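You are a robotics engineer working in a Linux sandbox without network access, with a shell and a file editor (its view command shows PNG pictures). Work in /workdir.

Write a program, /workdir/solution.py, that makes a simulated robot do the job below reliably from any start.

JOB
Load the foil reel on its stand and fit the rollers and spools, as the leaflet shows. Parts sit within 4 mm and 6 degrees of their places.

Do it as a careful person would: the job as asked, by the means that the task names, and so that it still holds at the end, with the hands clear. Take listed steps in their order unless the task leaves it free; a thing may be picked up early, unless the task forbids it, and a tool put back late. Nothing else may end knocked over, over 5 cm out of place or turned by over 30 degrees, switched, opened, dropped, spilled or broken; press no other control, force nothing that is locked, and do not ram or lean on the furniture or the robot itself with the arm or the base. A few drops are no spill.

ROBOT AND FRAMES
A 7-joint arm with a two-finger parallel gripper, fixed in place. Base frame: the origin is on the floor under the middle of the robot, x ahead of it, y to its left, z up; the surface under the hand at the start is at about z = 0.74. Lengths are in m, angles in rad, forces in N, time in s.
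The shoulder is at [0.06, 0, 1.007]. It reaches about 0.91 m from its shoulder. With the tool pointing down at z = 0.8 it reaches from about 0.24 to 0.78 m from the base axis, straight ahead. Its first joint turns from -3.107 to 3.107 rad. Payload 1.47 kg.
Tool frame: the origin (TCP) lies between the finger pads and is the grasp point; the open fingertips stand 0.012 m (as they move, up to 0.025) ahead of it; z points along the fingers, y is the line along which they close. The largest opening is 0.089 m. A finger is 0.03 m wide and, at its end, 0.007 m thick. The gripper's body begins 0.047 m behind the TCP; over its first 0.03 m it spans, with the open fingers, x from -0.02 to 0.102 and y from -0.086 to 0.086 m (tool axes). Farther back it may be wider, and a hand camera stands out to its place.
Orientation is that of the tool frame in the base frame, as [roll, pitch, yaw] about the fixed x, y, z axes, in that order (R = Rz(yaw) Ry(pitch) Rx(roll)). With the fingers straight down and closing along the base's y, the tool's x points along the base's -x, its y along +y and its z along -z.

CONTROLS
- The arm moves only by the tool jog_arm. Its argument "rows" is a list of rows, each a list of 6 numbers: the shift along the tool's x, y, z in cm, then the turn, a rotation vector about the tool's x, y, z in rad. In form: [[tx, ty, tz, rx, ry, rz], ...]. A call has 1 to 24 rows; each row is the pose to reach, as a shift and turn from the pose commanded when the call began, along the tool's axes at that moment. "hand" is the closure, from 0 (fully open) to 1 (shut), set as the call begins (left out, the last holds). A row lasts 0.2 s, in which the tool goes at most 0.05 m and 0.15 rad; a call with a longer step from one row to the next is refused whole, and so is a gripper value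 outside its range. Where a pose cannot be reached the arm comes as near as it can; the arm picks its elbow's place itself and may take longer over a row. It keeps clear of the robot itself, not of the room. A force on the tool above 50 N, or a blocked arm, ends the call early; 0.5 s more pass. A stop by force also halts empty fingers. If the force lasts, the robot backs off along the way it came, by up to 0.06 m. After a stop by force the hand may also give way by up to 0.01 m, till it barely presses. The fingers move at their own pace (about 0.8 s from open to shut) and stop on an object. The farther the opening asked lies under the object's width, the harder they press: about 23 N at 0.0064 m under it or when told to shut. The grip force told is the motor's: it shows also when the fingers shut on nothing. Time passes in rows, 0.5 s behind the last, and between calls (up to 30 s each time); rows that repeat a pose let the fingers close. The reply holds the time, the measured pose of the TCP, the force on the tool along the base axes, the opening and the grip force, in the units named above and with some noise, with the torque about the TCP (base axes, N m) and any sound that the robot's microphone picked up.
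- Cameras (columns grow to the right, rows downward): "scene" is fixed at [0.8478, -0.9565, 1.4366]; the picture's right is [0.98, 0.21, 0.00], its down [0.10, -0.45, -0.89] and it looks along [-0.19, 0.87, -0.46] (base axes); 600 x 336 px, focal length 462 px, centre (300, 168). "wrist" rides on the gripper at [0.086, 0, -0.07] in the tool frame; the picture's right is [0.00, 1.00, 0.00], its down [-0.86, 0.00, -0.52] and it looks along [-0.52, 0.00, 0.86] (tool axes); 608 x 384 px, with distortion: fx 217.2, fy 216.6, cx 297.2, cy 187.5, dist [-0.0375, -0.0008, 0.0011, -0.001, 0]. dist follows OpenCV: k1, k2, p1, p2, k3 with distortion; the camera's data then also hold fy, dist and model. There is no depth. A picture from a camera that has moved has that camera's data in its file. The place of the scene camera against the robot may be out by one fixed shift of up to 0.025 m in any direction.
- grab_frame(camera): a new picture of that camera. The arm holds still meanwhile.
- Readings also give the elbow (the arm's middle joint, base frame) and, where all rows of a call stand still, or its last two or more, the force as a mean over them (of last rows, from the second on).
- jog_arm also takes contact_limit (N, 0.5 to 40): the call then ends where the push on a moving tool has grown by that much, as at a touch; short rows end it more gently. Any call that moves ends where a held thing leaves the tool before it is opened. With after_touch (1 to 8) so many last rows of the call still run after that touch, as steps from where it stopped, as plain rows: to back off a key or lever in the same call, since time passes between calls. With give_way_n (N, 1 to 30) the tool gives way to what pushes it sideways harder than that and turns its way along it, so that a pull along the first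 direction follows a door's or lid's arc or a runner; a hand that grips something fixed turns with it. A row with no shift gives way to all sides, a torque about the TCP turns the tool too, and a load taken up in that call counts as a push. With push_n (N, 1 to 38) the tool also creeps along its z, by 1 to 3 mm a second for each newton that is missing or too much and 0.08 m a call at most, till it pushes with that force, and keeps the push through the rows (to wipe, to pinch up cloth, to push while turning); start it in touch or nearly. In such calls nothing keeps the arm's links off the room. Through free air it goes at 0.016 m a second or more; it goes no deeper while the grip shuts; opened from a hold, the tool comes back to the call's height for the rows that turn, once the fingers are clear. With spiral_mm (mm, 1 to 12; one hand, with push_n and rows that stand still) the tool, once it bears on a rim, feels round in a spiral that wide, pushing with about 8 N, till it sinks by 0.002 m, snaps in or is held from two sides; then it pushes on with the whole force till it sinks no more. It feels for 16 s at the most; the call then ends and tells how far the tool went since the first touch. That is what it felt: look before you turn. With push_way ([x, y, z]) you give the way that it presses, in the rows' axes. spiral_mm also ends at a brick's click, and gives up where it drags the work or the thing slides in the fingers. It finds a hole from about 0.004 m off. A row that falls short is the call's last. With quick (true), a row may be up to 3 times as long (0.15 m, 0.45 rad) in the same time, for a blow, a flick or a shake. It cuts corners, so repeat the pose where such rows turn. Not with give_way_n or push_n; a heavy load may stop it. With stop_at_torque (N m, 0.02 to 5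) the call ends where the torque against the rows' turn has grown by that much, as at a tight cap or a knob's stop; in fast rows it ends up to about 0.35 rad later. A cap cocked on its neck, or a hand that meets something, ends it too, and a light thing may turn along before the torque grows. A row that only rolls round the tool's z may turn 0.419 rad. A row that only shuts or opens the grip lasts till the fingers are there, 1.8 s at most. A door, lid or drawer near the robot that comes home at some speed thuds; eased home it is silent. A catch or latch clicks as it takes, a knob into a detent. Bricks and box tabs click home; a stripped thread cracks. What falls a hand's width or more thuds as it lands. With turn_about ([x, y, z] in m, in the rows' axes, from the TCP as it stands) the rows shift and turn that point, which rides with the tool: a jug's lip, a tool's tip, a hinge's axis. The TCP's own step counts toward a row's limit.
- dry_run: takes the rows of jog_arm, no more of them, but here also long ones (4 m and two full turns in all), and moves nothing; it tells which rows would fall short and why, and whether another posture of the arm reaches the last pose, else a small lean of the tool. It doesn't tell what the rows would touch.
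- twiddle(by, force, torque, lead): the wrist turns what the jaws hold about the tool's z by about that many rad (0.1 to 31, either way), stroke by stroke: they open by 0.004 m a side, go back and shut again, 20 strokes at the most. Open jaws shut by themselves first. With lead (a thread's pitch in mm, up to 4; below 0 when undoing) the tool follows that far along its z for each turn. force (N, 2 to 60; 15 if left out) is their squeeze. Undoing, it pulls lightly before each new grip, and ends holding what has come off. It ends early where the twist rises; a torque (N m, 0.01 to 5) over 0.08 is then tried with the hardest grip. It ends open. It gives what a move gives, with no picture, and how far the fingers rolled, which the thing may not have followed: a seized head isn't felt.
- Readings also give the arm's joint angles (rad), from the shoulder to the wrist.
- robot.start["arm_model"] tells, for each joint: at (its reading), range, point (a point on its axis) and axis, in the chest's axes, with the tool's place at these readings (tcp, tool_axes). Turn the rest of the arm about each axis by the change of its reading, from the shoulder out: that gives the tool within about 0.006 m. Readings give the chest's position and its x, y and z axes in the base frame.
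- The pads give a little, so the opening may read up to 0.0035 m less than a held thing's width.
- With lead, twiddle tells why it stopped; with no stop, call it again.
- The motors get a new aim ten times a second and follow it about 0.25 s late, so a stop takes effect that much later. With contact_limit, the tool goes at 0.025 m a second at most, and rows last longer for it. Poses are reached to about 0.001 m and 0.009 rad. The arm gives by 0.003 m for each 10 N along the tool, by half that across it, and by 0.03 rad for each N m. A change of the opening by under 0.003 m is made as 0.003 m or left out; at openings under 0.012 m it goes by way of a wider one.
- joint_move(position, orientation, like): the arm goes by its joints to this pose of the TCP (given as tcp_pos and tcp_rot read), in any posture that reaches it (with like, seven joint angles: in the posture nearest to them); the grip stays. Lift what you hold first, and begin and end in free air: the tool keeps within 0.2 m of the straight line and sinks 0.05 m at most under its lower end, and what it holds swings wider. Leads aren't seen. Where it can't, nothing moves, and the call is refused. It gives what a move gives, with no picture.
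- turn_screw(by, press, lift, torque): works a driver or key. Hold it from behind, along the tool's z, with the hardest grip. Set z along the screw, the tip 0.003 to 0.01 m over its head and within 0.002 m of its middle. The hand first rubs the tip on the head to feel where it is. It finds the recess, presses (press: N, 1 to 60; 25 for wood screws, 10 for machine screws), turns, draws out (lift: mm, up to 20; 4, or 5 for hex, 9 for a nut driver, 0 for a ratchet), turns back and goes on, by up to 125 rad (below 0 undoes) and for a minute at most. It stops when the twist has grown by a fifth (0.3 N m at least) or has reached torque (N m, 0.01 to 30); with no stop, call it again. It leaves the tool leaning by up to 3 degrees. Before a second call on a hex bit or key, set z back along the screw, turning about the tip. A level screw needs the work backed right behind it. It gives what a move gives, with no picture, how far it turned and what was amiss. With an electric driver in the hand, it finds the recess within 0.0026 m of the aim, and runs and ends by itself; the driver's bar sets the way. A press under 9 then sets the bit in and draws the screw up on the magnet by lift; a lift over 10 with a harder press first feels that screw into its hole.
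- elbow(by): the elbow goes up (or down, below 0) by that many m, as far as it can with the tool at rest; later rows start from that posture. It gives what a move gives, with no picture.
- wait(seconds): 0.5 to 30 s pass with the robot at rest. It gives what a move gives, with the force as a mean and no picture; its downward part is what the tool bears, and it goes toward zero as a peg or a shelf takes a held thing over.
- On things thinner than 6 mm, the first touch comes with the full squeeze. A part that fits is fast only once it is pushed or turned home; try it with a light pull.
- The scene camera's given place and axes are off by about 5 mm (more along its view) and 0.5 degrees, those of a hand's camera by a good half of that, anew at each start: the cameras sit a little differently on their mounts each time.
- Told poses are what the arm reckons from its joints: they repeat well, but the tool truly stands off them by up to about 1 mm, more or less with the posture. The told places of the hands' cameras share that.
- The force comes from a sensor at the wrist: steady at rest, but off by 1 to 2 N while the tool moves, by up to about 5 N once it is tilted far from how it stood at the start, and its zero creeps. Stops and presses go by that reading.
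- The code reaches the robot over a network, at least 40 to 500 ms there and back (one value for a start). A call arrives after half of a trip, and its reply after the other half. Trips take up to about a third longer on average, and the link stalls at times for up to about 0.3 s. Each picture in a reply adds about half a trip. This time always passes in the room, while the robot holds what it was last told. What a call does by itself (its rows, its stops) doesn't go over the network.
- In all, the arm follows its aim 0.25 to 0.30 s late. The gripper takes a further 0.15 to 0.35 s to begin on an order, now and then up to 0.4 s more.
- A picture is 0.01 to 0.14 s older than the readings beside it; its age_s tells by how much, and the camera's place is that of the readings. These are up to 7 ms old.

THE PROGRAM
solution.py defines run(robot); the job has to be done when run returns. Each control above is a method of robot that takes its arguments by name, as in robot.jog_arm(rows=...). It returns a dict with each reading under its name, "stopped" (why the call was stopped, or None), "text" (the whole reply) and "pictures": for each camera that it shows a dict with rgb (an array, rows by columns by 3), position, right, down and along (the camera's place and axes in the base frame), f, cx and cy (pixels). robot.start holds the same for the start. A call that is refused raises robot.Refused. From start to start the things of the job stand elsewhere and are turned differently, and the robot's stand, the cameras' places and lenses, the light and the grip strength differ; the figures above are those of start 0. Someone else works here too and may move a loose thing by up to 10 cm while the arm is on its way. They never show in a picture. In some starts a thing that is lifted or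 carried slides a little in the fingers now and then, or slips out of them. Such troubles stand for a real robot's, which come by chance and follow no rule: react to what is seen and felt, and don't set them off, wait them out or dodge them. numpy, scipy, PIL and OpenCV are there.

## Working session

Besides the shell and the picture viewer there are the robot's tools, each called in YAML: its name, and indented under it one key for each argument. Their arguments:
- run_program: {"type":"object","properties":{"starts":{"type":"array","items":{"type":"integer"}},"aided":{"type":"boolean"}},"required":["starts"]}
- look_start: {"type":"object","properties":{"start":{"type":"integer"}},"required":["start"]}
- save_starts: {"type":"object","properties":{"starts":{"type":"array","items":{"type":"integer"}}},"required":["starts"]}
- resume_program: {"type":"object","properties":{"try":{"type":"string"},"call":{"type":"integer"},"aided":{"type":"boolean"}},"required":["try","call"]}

Start 0 reads:
time: 0.0
tcp_pos: [0.3346, 0.358, 1.0275]
tcp_rot: [3.141, 0.0, -3.141]
ft_force: [0.0, 0.0, 0.0]
ft_torque: [0.0, 0.0, 0.0]
opening: 0.0889
grasp_force: 0.1
joint angles: [0.895, -0.093, 0.021, 1.969, 0.002, 1.265, -2.227]
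elbow: [0.075, 0.02, 1.304]
chest position: [0.0, 0.0, 1.0071]
chest axes: [[1.0, 0.0, 0.0], [0.0, 1.0, 0.0], [0.0, 0.0, 1.0]]
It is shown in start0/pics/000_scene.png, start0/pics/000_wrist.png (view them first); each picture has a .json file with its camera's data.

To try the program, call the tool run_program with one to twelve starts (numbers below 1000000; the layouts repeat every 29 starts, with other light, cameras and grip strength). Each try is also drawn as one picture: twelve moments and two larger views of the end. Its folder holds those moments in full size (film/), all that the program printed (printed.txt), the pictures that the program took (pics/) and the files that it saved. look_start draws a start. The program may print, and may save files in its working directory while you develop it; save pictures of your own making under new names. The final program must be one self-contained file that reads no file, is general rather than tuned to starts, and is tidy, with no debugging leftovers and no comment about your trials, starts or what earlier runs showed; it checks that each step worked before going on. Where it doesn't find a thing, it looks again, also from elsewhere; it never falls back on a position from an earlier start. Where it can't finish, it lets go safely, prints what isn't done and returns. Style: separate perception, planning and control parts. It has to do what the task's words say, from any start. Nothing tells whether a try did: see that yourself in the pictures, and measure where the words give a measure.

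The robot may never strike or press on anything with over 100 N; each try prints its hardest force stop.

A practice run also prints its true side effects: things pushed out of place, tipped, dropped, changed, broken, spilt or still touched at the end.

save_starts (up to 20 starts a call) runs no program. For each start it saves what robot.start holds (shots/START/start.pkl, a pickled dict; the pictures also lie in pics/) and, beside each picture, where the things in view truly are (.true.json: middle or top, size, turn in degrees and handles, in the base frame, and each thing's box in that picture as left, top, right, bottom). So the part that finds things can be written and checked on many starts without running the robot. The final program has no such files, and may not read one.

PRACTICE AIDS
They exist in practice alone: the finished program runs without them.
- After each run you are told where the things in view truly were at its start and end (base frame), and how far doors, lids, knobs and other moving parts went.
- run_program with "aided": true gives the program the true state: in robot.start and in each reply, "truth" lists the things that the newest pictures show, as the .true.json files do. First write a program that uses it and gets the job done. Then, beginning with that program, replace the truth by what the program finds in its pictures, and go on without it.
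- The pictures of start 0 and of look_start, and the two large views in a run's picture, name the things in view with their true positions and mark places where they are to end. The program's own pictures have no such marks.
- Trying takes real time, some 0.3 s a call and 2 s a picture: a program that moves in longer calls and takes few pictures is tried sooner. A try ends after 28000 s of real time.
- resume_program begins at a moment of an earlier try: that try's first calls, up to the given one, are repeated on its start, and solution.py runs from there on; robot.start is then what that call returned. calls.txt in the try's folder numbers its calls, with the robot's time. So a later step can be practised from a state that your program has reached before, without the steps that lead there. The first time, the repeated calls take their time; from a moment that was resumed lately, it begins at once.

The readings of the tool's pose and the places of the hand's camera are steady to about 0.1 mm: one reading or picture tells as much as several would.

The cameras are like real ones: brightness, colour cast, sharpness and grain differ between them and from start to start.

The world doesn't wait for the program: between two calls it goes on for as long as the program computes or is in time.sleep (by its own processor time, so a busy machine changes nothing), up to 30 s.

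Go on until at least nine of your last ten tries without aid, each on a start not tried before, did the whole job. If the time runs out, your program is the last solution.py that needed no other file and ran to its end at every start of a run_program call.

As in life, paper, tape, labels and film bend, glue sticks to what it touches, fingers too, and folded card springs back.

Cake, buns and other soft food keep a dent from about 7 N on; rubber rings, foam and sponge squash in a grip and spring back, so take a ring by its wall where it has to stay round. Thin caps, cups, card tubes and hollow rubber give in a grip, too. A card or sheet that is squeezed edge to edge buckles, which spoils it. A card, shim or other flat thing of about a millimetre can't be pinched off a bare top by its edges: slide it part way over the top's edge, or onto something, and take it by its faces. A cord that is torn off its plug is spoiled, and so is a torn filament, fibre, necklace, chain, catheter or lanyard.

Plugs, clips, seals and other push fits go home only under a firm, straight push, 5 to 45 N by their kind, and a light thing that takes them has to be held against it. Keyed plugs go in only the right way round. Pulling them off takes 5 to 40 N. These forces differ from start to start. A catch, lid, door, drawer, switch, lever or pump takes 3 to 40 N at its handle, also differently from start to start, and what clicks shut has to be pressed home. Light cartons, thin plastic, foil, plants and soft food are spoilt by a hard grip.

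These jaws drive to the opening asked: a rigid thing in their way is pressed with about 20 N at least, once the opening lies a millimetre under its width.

```bash
cd /workdir; ls -laR . | head -50; cat start0/pics/*.json; nproc; free -g; python3 -c "import cv2, scipy, numpy; print(cv2.__version__, scipy.__version__, numpy.__version__)"
```

```text
.:
total 16
drwxr-xr-x  4 agent agent 4096 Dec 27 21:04 .
drwxr-xr-x 22 root  root  4096 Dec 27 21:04 ..
drwxr-xr-x  2 agent agent 4096 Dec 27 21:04 pics
drwxr-xr-x  3 agent agent 4096 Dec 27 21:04 start0

./pics:
total 8
drwxr-xr-x 2 agent agent 4096 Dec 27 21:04 .
drwxr-xr-x 4 agent agent 4096 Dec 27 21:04 ..

./start0:
total 12
drwxr-xr-x 3 agent agent 4096 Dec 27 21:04 .
drwxr-xr-x 4 agent agent 4096 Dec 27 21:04 ..
drwxr-xr-x 2 agent agent 4096 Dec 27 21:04 pics

./start0/pics:
total 620
drwxr-xr-x 2 agent agent   4096 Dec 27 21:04 .
drwxr-xr-x 3 agent agent   4096 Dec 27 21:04 ..
-rw-r--r-- 1 agent agent    197 Jan  1  1970 000_scene.json
-rw-r--r-- 1 agent agent 293527 Jan  1  1970 000_scene.png
-rw-r--r-- 1 agent agent    274 Jan  1  1970 000_wrist.json
-rw-r--r-- 1 agent agent 320043 Jan  1  1970 000_wrist.png
{"position": [0.8478, -0.9565, 1.4366], "right": [0.9778, 0.2096, 0.0], "down": [0.0962, -0.4488, -0.8885], "along": [-0.1862, 0.8687, -0.459], "f": 461.6, "cx": 300.0, "cy": 168.0, "age_s": 0.105}{"position": [0.2487, 0.3576, 1.097], "right": [0.0015, 1.0, 0.0008], "down": [0.8556, -0.0017, 0.5176], "along": [0.5176, -0.0001, -0.8556], "f": 217.2, "cx": 297.2, "cy": 187.5, "fy": 216.6, "dist": [-0.0375, -0.0008, 0.0011, -0.001, 0], "model": "radial", "age_s": 0.112}2
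               total        used        free      shared  buff/cache   available
Mem:               3           0           3           0           0           3
Swap:              0           0           0
4.12.0 1.16.1 2.3.5
```

View /workdir/start0/pics/000_scene.png

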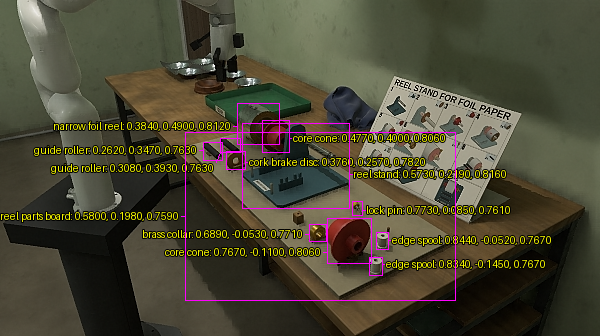

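View /workdir/start0/pics/000_wrist.png

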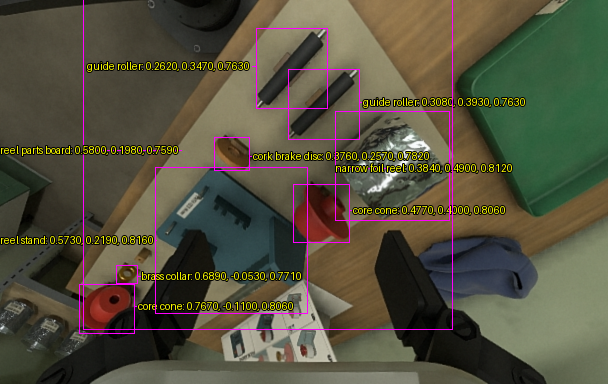

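save_starts:
  starts: [0,1,2,3,4,5,6,7,8,9,10,11,12,13,14,15,16,17,18,19]

```text
shots/0: start.pkl, pics/000_scene.true.json, pics/000_wrist.true.json
shots/1: start.pkl, pics/000_scene.true.json, pics/000_wrist.true.json
shots/2: start.pkl, pics/000_scene.true.json, pics/000_wrist.true.json
shots/3: start.pkl, pics/000_scene.true.json, pics/000_wrist.true.json
shots/4: start.pkl, pics/000_scene.true.json, pics/000_wrist.true.json
shots/5: start.pkl, pics/000_scene.true.json, pics/000_wrist.true.json
shots/6: start.pkl, pics/000_scene.true.json, pics/000_wrist.true.json
shots/7: start.pkl, pics/000_scene.true.json, pics/000_wrist.true.json
shots/8: start.pkl, pics/000_scene.true.json, pics/000_wrist.true.json
shots/9: start.pkl, pics/000_scene.true.json, pics/000_wrist.true.json
shots/10: start.pkl, pics/000_scene.true.json, pics/000_wrist.true.json
shots/11: start.pkl, pics/000_scene.true.json, pics/000_wrist.true.json
shots/12: start.pkl, pics/000_scene.true.json, pics/000_wrist.true.json
shots/13: start.pkl, pics/000_scene.true.json, pics/000_wrist.true.json
shots/14: start.pkl, pics/000_scene.true.json, pics/000_wrist.true.json
shots/15: start.pkl, pics/000_scene.true.json, pics/000_wrist.true.json
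shots/16: start.pkl, pics/000_scene.true.json, pics/000_wrist.true.json
shots/17: start.pkl, pics/000_scene.true.json, pics/000_wrist.true.json
shots/18: start.pkl, pics/000_scene.true.json, pics/000_wrist.true.json
shots/19: start.pkl, pics/000_scene.true.json, pics/000_wrist.true.json
```

look_start:
  start: 1

```text
time: 0.0
tcp_pos: [0.0487, 0.4146, 1.111]
tcp_rot: [3.141, 0.002, -3.141]
ft_force: [0.0, 0.0, 0.0]
ft_torque: [0.0, 0.0, 0.0]
opening: 0.0889
grasp_force: 0.0
joint angles: [1.588, -0.206, 0.009, 1.847, 0.0, 1.499, -1.543]
elbow: [0.0601, -0.0078, 1.3051]
chest position: [0.0001, -0.0002, 1.0071]
chest axes: [[1.0, 0.0, 0.0], [0.0, 1.0, 0.0], [0.0, 0.0, 1.0]]
pictures: runs/002_start1/pics/000_scene.png, runs/002_start1/pics/000_wrist.png
```

```bash
cd /workdir; ls shots/0/pics; cat shots/0/pics/000_scene.true.json; echo; cat shots/0/pics/000_wrist.true.json; python3 -c "
import pickle
d=pickle.load(open('shots/0/start.pkl','rb'))
for k,v in d.items():
    if k!='pictures': print(k, v)
for k,v in d['pictures'].items():
    print(k, {a:(b if a!='rgb' else b.shape) for a,b in v.items()})
"
```

```text
000_scene.json
000_scene.png
000_scene.true.json
000_wrist.json
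000_wrist.png
000_wrist.true.json
{"time_s": 0.0, "things": [{"name": "cork brake disc", "centre": [0.376, 0.257, 0.782], "size": [0.06, 0.06, 0.008], "yaw": 45.0, "tilt": 90, "foot_top_z": [0.75, 0.814], "box": [226, 151, 245, 169]}, {"name": "core cone", "centre": [0.477, 0.4, 0.806], "size": [0.108, 0.108, 0.073], "yaw": 100.0, "tilt": 90, "foot_top_z": [0.752, 0.86], "box": [262, 120, 289, 152]}, {"name": "core cone", "centre": [0.767, -0.11, 0.806], "size": [0.108, 0.108, 0.073], "yaw": 170.0, "tilt": 90, "foot_top_z": [0.752, 0.86], "box": [327, 218, 371, 263]}, {"name": "narrow foil reel", "centre": [0.384, 0.49, 0.812], "size": [0.12, 0.12, 0.096], "yaw": 45.0, "tilt": 90, "foot_top_z": [0.749, 0.874], "box": [237, 103, 279, 144]}, {"name": "brass collar", "centre": [0.689, -0.053, 0.771], "size": [0.038, 0.038, 0.016], "yaw": 45.0, "tilt": 90, "foot_top_z": [0.747, 0.794], "box": [309, 224, 326, 241]}, {"name": "lock pin", "centre": [0.773, 0.085, 0.761], "size": [0.018, 0.018, 0.054], "yaw": -154.0, "tilt": 90, "foot_top_z": [0.75, 0.771], "box": [352, 201, 362, 215]}, {"name": "guide roller", "centre": [0.308, 0.393, 0.763], "size": [0.022, 0.022, 0.132], "yaw": -135.0, "tilt": 90, "foot_top_z": [0.751, 0.775], "box": [220, 138, 240, 152]}, {"name": "edge spool", "centre": [0.834, -0.145, 0.767], "size": [0.026, 0.026, 0.03], "yaw": -116.0, "tilt": 0, "foot_top_z": [0.752, 0.782], "box": [369, 257, 382, 275]}, {"name": "guide roller", "centre": [0.262, 0.347, 0.763], "size": [0.022, 0.022, 0.132], "yaw": -135.0, "tilt": 90, "foot_top_z": [0.751, 0.775], "box": [203, 142, 222, 160]}, {"name": "edge spool", "centre": [0.844, -0.052, 0.767], "size": [0.026, 0.026, 0.03], "yaw": 24.0, "tilt": 0, "foot_top_z": [0.752, 0.782], "box": [376, 232, 388, 249]}, {"name":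 "reel stand", "centre": [0.573, 0.219, 0.816], "size": [0.23, 0.244, 0.129], "yaw": -45.0, "tilt": 0, "foot_top_z": [0.752, 0.881], "box": [242, 123, 349, 208]}, {"name": "reel parts board", "centre": [0.58, 0.198, 0.759], "size": [0.88, 0.35, 0.038], "yaw": -45.0, "tilt": 0, "foot_top_z": [0.74, 0.778], "box": [185, 132, 455, 300]}]}
{"time_s": 0.0, "things": [{"name": "cork brake disc", "centre": [0.376, 0.257, 0.782], "size": [0.06, 0.06, 0.008], "yaw": 45.0, "tilt": 90, "foot_top_z": [0.75, 0.814], "box": [214, 137, 249, 170]}, {"name": "core cone", "centre": [0.477, 0.4, 0.806], "size": [0.108, 0.108, 0.073], "yaw": 100.0, "tilt": 90, "foot_top_z": [0.752, 0.86], "box": [293, 184, 349, 242]}, {"name": "core cone", "centre": [0.767, -0.11, 0.806], "size": [0.108, 0.108, 0.073], "yaw": 170.0, "tilt": 90, "foot_top_z": [0.752, 0.86], "box": [79, 284, 134, 333]}, {"name": "narrow foil reel", "centre": [0.384, 0.49, 0.812], "size": [0.12, 0.12, 0.096], "yaw": 45.0, "tilt": 90, "foot_top_z": [0.749, 0.874], "box": [335, 111, 449, 220]}, {"name": "brass collar", "centre": [0.689, -0.053, 0.771], "size": [0.038, 0.038, 0.016], "yaw": 45.0, "tilt": 90, "foot_top_z": [0.747, 0.794], "box": [116, 265, 137, 283]}, {"name": "lock pin", "centre": [0.773, 0.085, 0.761], "size": [0.018, 0.018, 0.054], "yaw": -154.0, "tilt": 90, "foot_top_z": [0.75, 0.771]}, {"name": "guide roller", "centre": [0.308, 0.393, 0.763], "size": [0.022, 0.022, 0.132], "yaw": -135.0, "tilt": 90, "foot_top_z": [0.751, 0.775], "box": [288, 69, 359, 139]}, {"name": "edge spool", "centre": [0.834, -0.145, 0.767], "size": [0.026, 0.026, 0.03], "yaw": -116.0, "tilt": 0, "foot_top_z": [0.752, 0.782]}, {"name": "guide roller", "centre": [0.262, 0.347, 0.763], "size": [0.022, 0.022, 0.132], "yaw": -135.0, "tilt":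 90, "foot_top_z": [0.751, 0.775], "box": [256, 28, 327, 108]}, {"name": "edge spool", "centre": [0.844, -0.052, 0.767], "size": [0.026, 0.026, 0.03], "yaw": 24.0, "tilt": 0, "foot_top_z": [0.752, 0.782]}, {"name": "reel stand", "centre": [0.573, 0.219, 0.816], "size": [0.23, 0.244, 0.129], "yaw": -45.0, "tilt": 0, "foot_top_z": [0.752, 0.881], "box": [155, 167, 307, 313]}, {"name": "reel parts board", "centre": [0.58, 0.198, 0.759], "size": [0.88, 0.35, 0.038], "yaw": -45.0, "tilt": 0, "foot_top_z": [0.74, 0.778], "box": [83, -31, 452, 329]}]}stopped None
text time: 0.0
tcp_pos: [0.3346, 0.358, 1.0275]
tcp_rot: [3.141, 0.0, -3.141]
ft_force: [0.0, 0.0, 0.0]
ft_torque: [0.0, 0.0, 0.0]
opening: 0.0889
grasp_force: 0.1
joint angles: [0.895, -0.093, 0.021, 1.969, 0.002, 1.265, -2.227]
elbow: [0.075, 0.02, 1.304]
chest position: [0.0, 0.0, 1.0071]
chest axes: [[1.0, 0.0, 0.0], [0.0, 1.0, 0.0], [0.0, 0.0, 1.0]]
time 0.0
tcp_pos [0.3346, 0.358, 1.0275]
tcp_rot [3.141, 0.0, -3.141]
ft_force [0.0, 0.0, 0.0]
ft_torque [0.0, 0.0, 0.0]
opening 0.0889
grasp_force 0.1
joint angles [0.895, -0.093, 0.021, 1.969, 0.002, 1.265, -2.227]
elbow [0.075, 0.02, 1.304]
chest position [0.0, 0.0, 1.0071]
chest axes [[1.0, 0.0, 0.0], [0.0, 1.0, 0.0], [0.0, 0.0, 1.0]]
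arm_model {'at': [0.895, -0.09215, 0.02025, 1.96891, 0.00175, 1.26484, -2.22652], 'range': [[-3.05433, 3.05433], [-2.02458, 2.05949], [-3.05433, 3.05433], [-0.05236, 3.15905], [-3.05433, 3.05433], [-1.65806, 3.10669], [-3.05433, 3.05433]], 'point': [[0.06, 0.0, 0.0], [0.06, 0.0, 0.0], [0.0431, -0.021, 0.2918], [0.075, 0.0204, 0.2966], [0.2884, 0.2978, 0.2673], [0.2884, 0.2978, 0.2673], [0.3348, 0.358, 0.1703]], 'axis': [[0.0, 0.0, 1.0], [-0.7803, 0.6255, 0.0], [-0.0575, -0.0717, 0.9958], [-0.7927, 0.6096, -0.0019], [0.5818, 0.7555, -0.3012], [-0.7924, 0.61, -0.0003], [0.0002, -0.0001, -1.0]], 'slides': [False, False, False, False, False, False, False], 'tcp': [0.3348, 0.358, 0.0205], 'tool_axes': [[-1.0, 0.0004, -0.0002], [0.0004, 1.0, -0.0001], [0.0002, -0.0001, -1.0]]}
scene {'position': array([ 0.8478, -0.9565,  1.4366]), 'right': array([0.9778, 0.2096, 0.    ]), 'down': array([ 0.0962, -0.4488, -0.8885]), 'along': array([-0.1862,  0.8687, -0.459 ]), 'f': 461.6, 'cx': 300.0, 'cy': 168.0, 'age_s': 0.105, 'rgb': (336, 600, 3)}
wrist {'position': array([0.2487, 0.3576, 1.097 ]), 'right': array([1.5e-03, 1.0e+00, 8.0e-04]), 'down': array([ 0.8556, -0.0017,  0.5176]), 'along': array([ 5.176e-01, -1.000e-04, -8.556e-01]), 'f': 217.2, 'cx': 297.2, 'cy': 187.5, 'fy': 216.6, 'dist': array([-0.0375, -0.0008,  0.0011, -0.001 ,  0.    ]), 'model': 'radial', 'age_s': 0.112, 'rgb': (384, 608, 3)}
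```

```bash
cd /workdir; mkdir -p v; python3 -c "
import cv2, numpy as np
im=cv2.imread('shots/0/pics/000_scene.png')
cv2.imwrite('v/a.png', cv2.resize(im[60:320,170:540],None,fx=4,fy=4,interpolation=cv2.INTER_CUBIC))
ims=[cv2.imread(f'shots/{i}/pics/000_scene.png') for i in range(12)]
cv2.imwrite('v/b.png', np.vstack([np.hstack(ims[i*3:i*3+3]) for i in range(4)]))
ims=[cv2.imread(f'shots/{i}/pics/000_wrist.png') for i in range(12)]
cv2.imwrite('v/c.png', np.vstack([np.hstack(ims[i*3:i*3+3]) for i in range(4)]))
"
```

```text
(no output)
```

View /workdir/v/a.png

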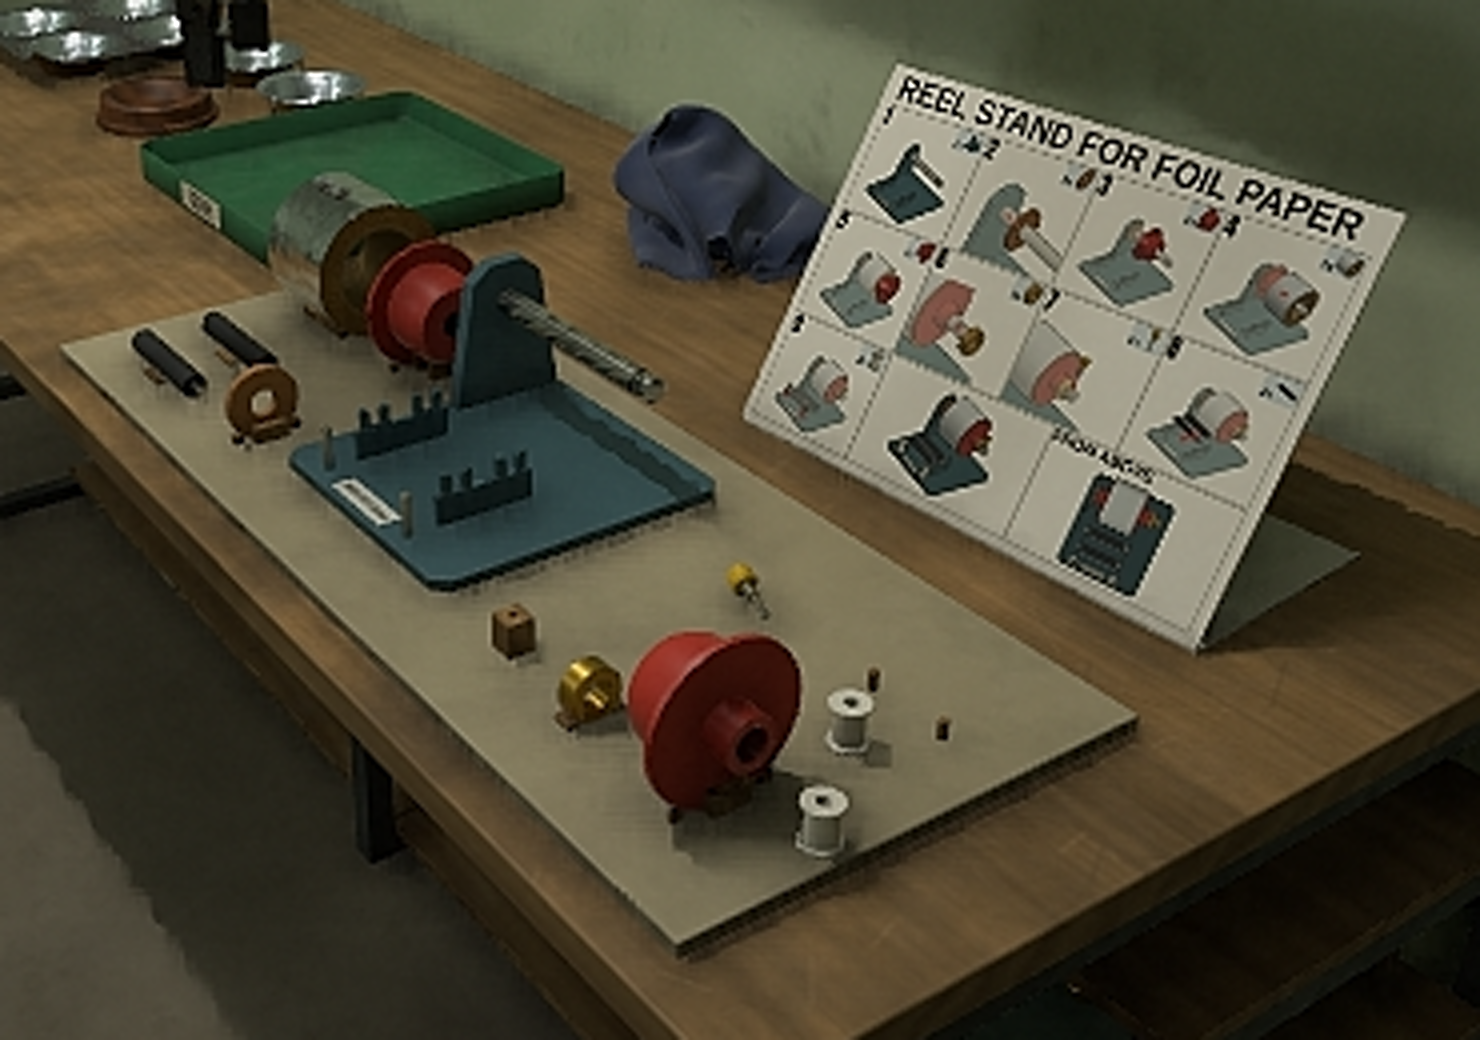

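View /workdir/v/b.png

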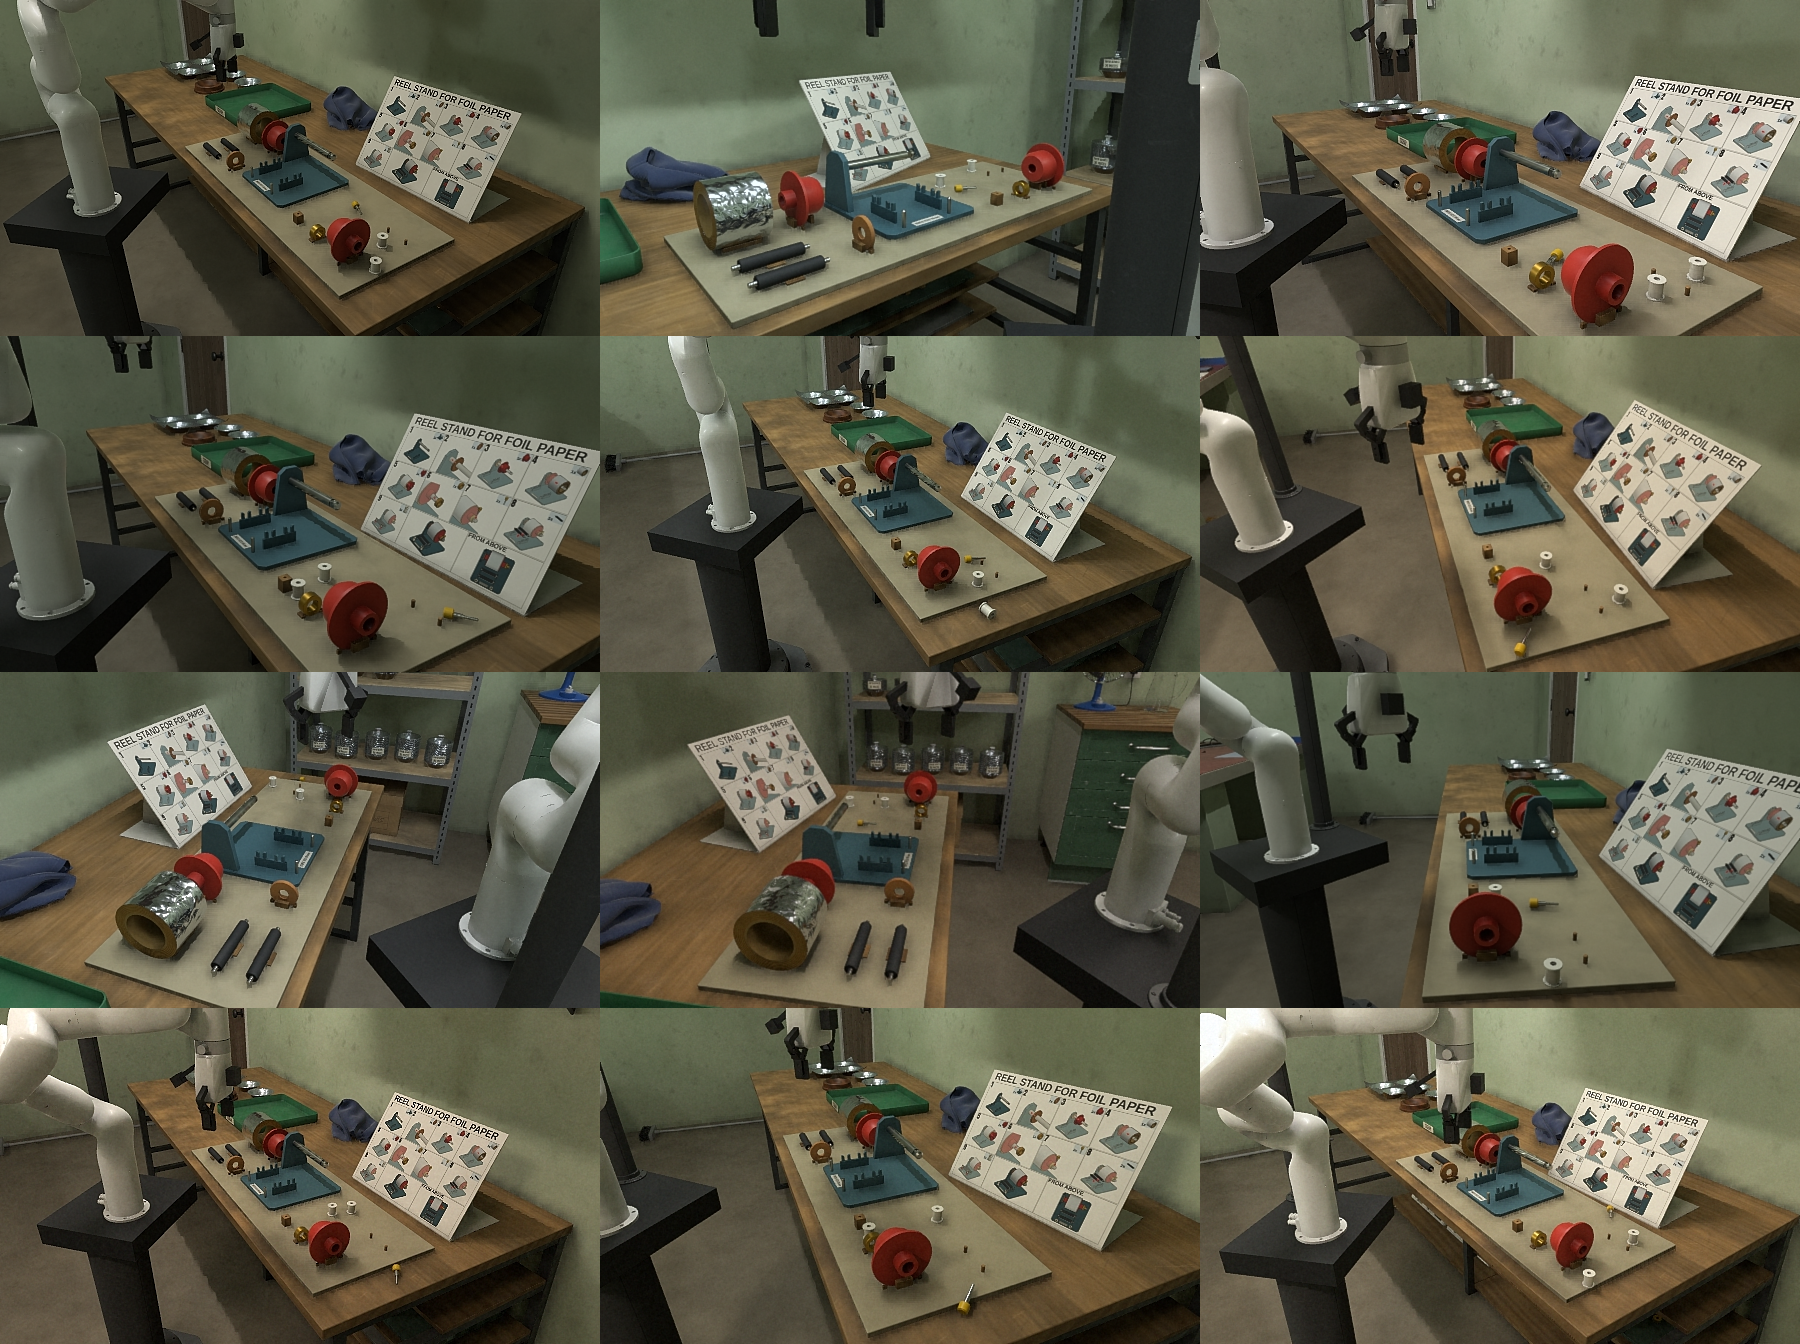

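View /workdir/v/c.png

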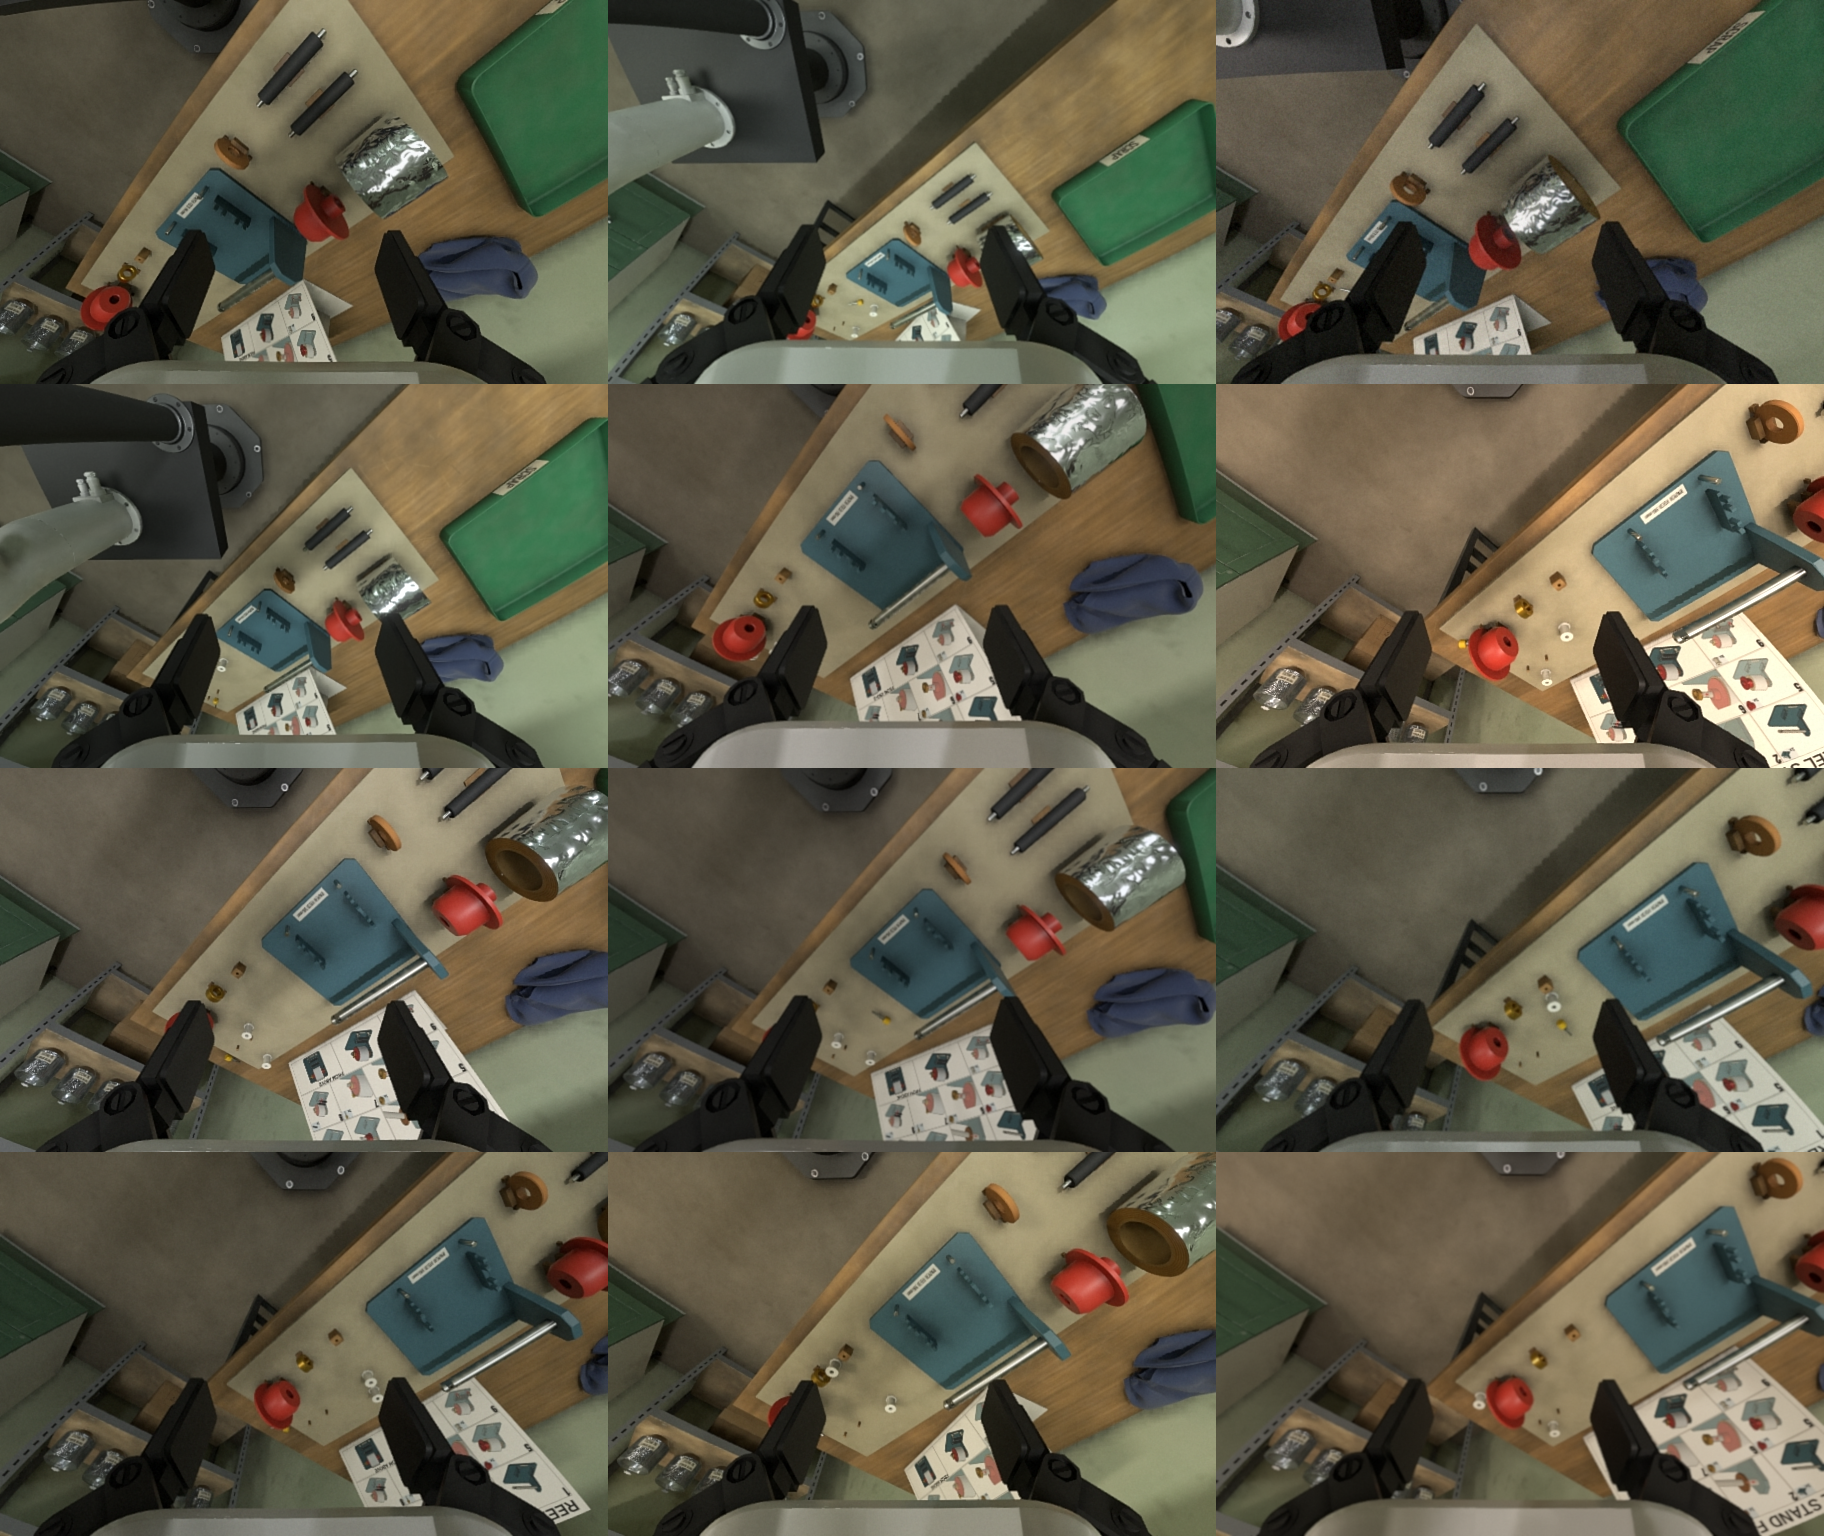

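save_starts:
  starts: [20,21,22,23,24,25,26,27,28,29,30,31,32,33,58,59]

```text
shots/20: start.pkl, pics/000_scene.true.json, pics/000_wrist.true.json
shots/21: start.pkl, pics/000_scene.true.json, pics/000_wrist.true.json
shots/22: start.pkl, pics/000_scene.true.json, pics/000_wrist.true.json
shots/23: start.pkl, pics/000_scene.true.json, pics/000_wrist.true.json
shots/24: start.pkl, pics/000_scene.true.json, pics/000_wrist.true.json
shots/25: start.pkl, pics/000_scene.true.json, pics/000_wrist.true.json
shots/26: start.pkl, pics/000_scene.true.json, pics/000_wrist.true.json
shots/27: start.pkl, pics/000_scene.true.json, pics/000_wrist.true.json
shots/28: start.pkl, pics/000_scene.true.json, pics/000_wrist.true.json
shots/29: start.pkl, pics/000_scene.true.json, pics/000_wrist.true.json
shots/30: start.pkl, pics/000_scene.true.json, pics/000_wrist.true.json
shots/31: start.pkl, pics/000_scene.true.json, pics/000_wrist.true.json
shots/32: start.pkl, pics/000_scene.true.json, pics/000_wrist.true.json
shots/33: start.pkl, pics/000_scene.true.json, pics/000_wrist.true.json
shots/58: start.pkl, pics/000_scene.true.json, pics/000_wrist.true.json
shots/59: start.pkl, pics/000_scene.true.json, pics/000_wrist.true.json
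```

```bash
cd /workdir; cat > tab.py <<'E'
import json,pickle,numpy as np,glob,os
for i in sorted(int(x) for x in os.listdir('shots')):
    th=[]
    for c in ('scene','wrist'):
        for t in json.load(open(f'shots/{i}/pics/000_{c}.true.json'))['things']:
            if not any(u['name']==t['name'] and u['centre']==t['centre'] for u in th): th.append(t)
    d=pickle.load(open(f'shots/{i}/start.pkl','rb'))
    b=[t for t in th if 'board' in t['name']][0]
    y=np.radians(b['yaw']);R=np.array([[np.cos(y),-np.sin(y)],[np.sin(y),np.cos(y)]])
    print(i,'board',b['centre'],b['yaw'],b['size'],'tcp',d['tcp_pos'],'chest',d['chest position'], 'robot in board', np.round(R.T@(np.array([.06,0])-b['centre'][:2]),3))
    s=''
    for t in sorted(th,key=lambda t:t['name']):
        if t is b: continue
        p=R.T@(np.array(t['centre'][:2])-b['centre'][:2])*1000
        s+=f" | {t['name'].replace('guide ','').replace('edge ','').replace('core ','').replace(' brake disc','').replace('brass ','')} {p[0]:.0f},{p[1]:.0f},{t['centre'][2]*1000:.0f} y{(t['yaw']-b['yaw']+180)%360-180:.0f} t{t['tilt']}"
        if 'reel' in t['name']: s+=str(t['size'])
    print('   ',s)
E
python3 tab.py
```

```text
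0 board [0.58, 0.198, 0.759] -45.0 [0.88, 0.35, 0.038] tcp [0.3346, 0.358, 1.0275] chest [0.0, 0.0, 1.0071] robot in board [-0.228 -0.508]
     | collar 255,-100,771 y90 t90 | cone -216,70,806 y145 t90 | cone 350,-86,806 y-145 t90 | cork -186,-103,782 y90 t90 | spool 422,-63,767 y-71 t0 | spool 363,10,767 y69 t0 | roller -330,-54,763 y-90 t90 | roller -330,-120,763 y-90 t90 | lock pin 216,57,761 y-109 t90 | narrow foil reel -345,68,812 y90 t90[0.12, 0.12, 0.096] | reel stand -20,10,816 y0 t0[0.23, 0.244, 0.129]Traceback (most recent call last):
  File "/workdir/tab.py", line 8, in <module>
    b=[t for t in th if 'board' in t['name']][0]
      ~~~~~~~~~~~~~~~~~~~~~~~~~~~~~~~~~~~~~~~^^^
IndexError: list index out of range
```

```bash
cd /workdir; sed -i "s/b=\[t for t in th if 'board' in t\['name'\]\]\[0\]/b=[t for t in th if 'reel stand' in t['name']][0]/" tab.py; python3 tab.py
```

```text
0 board [0.573, 0.219, 0.816] -45.0 [0.23, 0.244, 0.129] tcp [0.3346, 0.358, 1.0275] chest [0.0, 0.0, 1.0071] robot in board [-0.208 -0.518]
     | collar 274,-110,771 y90 t90 | cone -196,60,806 y145 t90 | cone 370,-95,806 y-145 t90 | cork -166,-112,782 y90 t90 | spool 442,-73,767 y-71 t0 | spool 383,-0,767 y69 t0 | roller -310,-64,763 y-90 t90 | roller -310,-129,763 y-90 t90 | lock pin 236,47,761 y-109 t90 | narrow foil reel -325,58,812 y90 t90[0.12, 0.12, 0.096] | reel parts board 20,-10,759 y0 t0[0.88, 0.35, 0.038]Traceback (most recent call last):
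  File "/workdir/tab.py", line 8, in <module>
    b=[t for t in th if 'reel stand' in t['name']][0]
      ~~~~~~~~~~~~~~~~~~~~~~~~~~~~~~~~~~~~~~~~~~~~^^^
IndexError: list index out of range
```

```bash
cd /workdir; cat shots/1/pics/000_scene.true.json; echo; cat shots/2/pics/000_scene.true.json; echo; cat shots/*/pics/*.true.json | grep -o '"name": "[^"]*"' | sort | uniq -c
```

```text
{"time_s": 0.0, "things": [{"name": "cork brake disc", "centre": [0.341, 0.434, 0.782], "size": [0.06, 0.06, 0.008], "yaw": 45.0, "tilt": 90, "foot_top_z": [0.75, 0.814], "box": [252, 215, 275, 250]}, {"name": "core cone", "centre": [0.442, 0.576, 0.806], "size": [0.108, 0.108, 0.073], "yaw": 100.0, "tilt": 90, "foot_top_z": [0.752, 0.86], "box": [178, 171, 224, 227]}, {"name": "core cone", "centre": [0.732, 0.067, 0.806], "size": [0.108, 0.108, 0.073], "yaw": 170.0, "tilt": 90, "foot_top_z": [0.752, 0.86], "box": [421, 143, 464, 187]}, {"name": "narrow foil reel", "centre": [0.348, 0.666, 0.812], "size": [0.12, 0.12, 0.096], "yaw": 45.0, "tilt": 90, "foot_top_z": [0.749, 0.874], "box": [93, 171, 173, 251]}, {"name": "brass collar", "centre": [0.654, 0.124, 0.771], "size": [0.038, 0.038, 0.016], "yaw": 45.0, "tilt": 90, "foot_top_z": [0.747, 0.794], "box": [412, 180, 430, 198]}, {"name": "lock pin", "centre": [0.678, 0.248, 0.761], "size": [0.018, 0.018, 0.054], "yaw": -162.0, "tilt": 90, "foot_top_z": [0.75, 0.771], "box": [354, 185, 377, 193]}, {"name": "guide roller", "centre": [0.273, 0.57, 0.763], "size": [0.022, 0.022, 0.132], "yaw": -135.0, "tilt": 90, "foot_top_z": [0.751, 0.775], "box": [131, 242, 210, 274]}, {"name": "edge spool", "centre": [0.865, 0.226, 0.767], "size": [0.026, 0.026, 0.03], "yaw": -77.0, "tilt": 0, "foot_top_z": [0.752, 0.782], "box": [367, 159, 377, 172]}, {"name":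 "guide roller", "centre": [0.227, 0.524, 0.763], "size": [0.022, 0.022, 0.132], "yaw": -135.0, "tilt": 90, "foot_top_z": [0.751, 0.775], "box": [147, 255, 230, 291]}, {"name": "edge spool", "centre": [0.711, 0.309, 0.767], "size": [0.026, 0.026, 0.03], "yaw": -20.0, "tilt": 0, "foot_top_z": [0.752, 0.782], "box": [335, 174, 346, 188]}]}
{"time_s": 0.0, "things": [{"name": "cork brake disc", "centre": [0.341, 0.222, 0.782], "size": [0.06, 0.06, 0.008], "yaw": 45.0, "tilt": 90, "foot_top_z": [0.75, 0.814], "box": [204, 173, 230, 199]}, {"name": "core cone", "centre": [0.442, 0.364, 0.806], "size": [0.108, 0.108, 0.073], "yaw": 99.0, "tilt": 90, "foot_top_z": [0.752, 0.86], "box": [254, 138, 289, 180]}, {"name": "core cone", "centre": [0.732, -0.145, 0.806], "size": [0.108, 0.108, 0.073], "yaw": 171.0, "tilt": 90, "foot_top_z": [0.752, 0.86], "box": [361, 243, 434, 323]}, {"name": "narrow foil reel", "centre": [0.348, 0.454, 0.812], "size": [0.12, 0.12, 0.096], "yaw": 45.0, "tilt": 90, "foot_top_z": [0.749, 0.874], "box": [223, 122, 277, 173]}, {"name": "brass collar", "centre": [0.654, -0.088, 0.771], "size": [0.038, 0.038, 0.016], "yaw": 45.0, "tilt": 90, "foot_top_z": [0.747, 0.794], "box": [329, 261, 355, 289]}, {"name": "lock pin", "centre": [0.662, -0.021, 0.761], "size": [0.018, 0.018, 0.054], "yaw": 155.0, "tilt": 90, "foot_top_z": [0.751, 0.771], "box": [346, 249, 364, 264]}, {"name": "guide roller", "centre": [0.273, 0.358, 0.763], "size": [0.022, 0.022, 0.132], "yaw": -135.0, "tilt": 90, "foot_top_z": [0.751, 0.775], "box": [200, 165, 221, 184]}, {"name": "edge spool", "centre": [0.817, -0.086, 0.767], "size": [0.026, 0.026, 0.03], "yaw": 166.0, "tilt": 0, "foot_top_z": [0.752, 0.782], "box": [446, 274, 467, 302]}, {"name": "guide roller", "centre": [0.227, 0.312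, 0.763], "size": [0.022, 0.022, 0.132], "yaw": -135.0, "tilt": 90, "foot_top_z": [0.751, 0.775], "box": [176, 169, 200, 189]}, {"name": "edge spool", "centre": [0.884, -0.02, 0.767], "size": [0.026, 0.026, 0.03], "yaw": 81.0, "tilt": 0, "foot_top_z": [0.752, 0.782], "box": [486, 257, 507, 283]}, {"name": "reel stand", "centre": [0.537, 0.184, 0.816], "size": [0.23, 0.244, 0.129], "yaw": -45.0, "tilt": 0, "foot_top_z": [0.752, 0.881], "box": [226, 136, 378, 244]}]}
     70 "name": "brass collar"
    144 "name": "core cone"
     72 "name": "cork brake disc"
    144 "name": "edge spool"
    144 "name": "guide roller"
     70 "name": "lock pin"
     72 "name": "narrow foil reel"
     48 "name": "reel parts board"
     50 "name": "reel stand"
```

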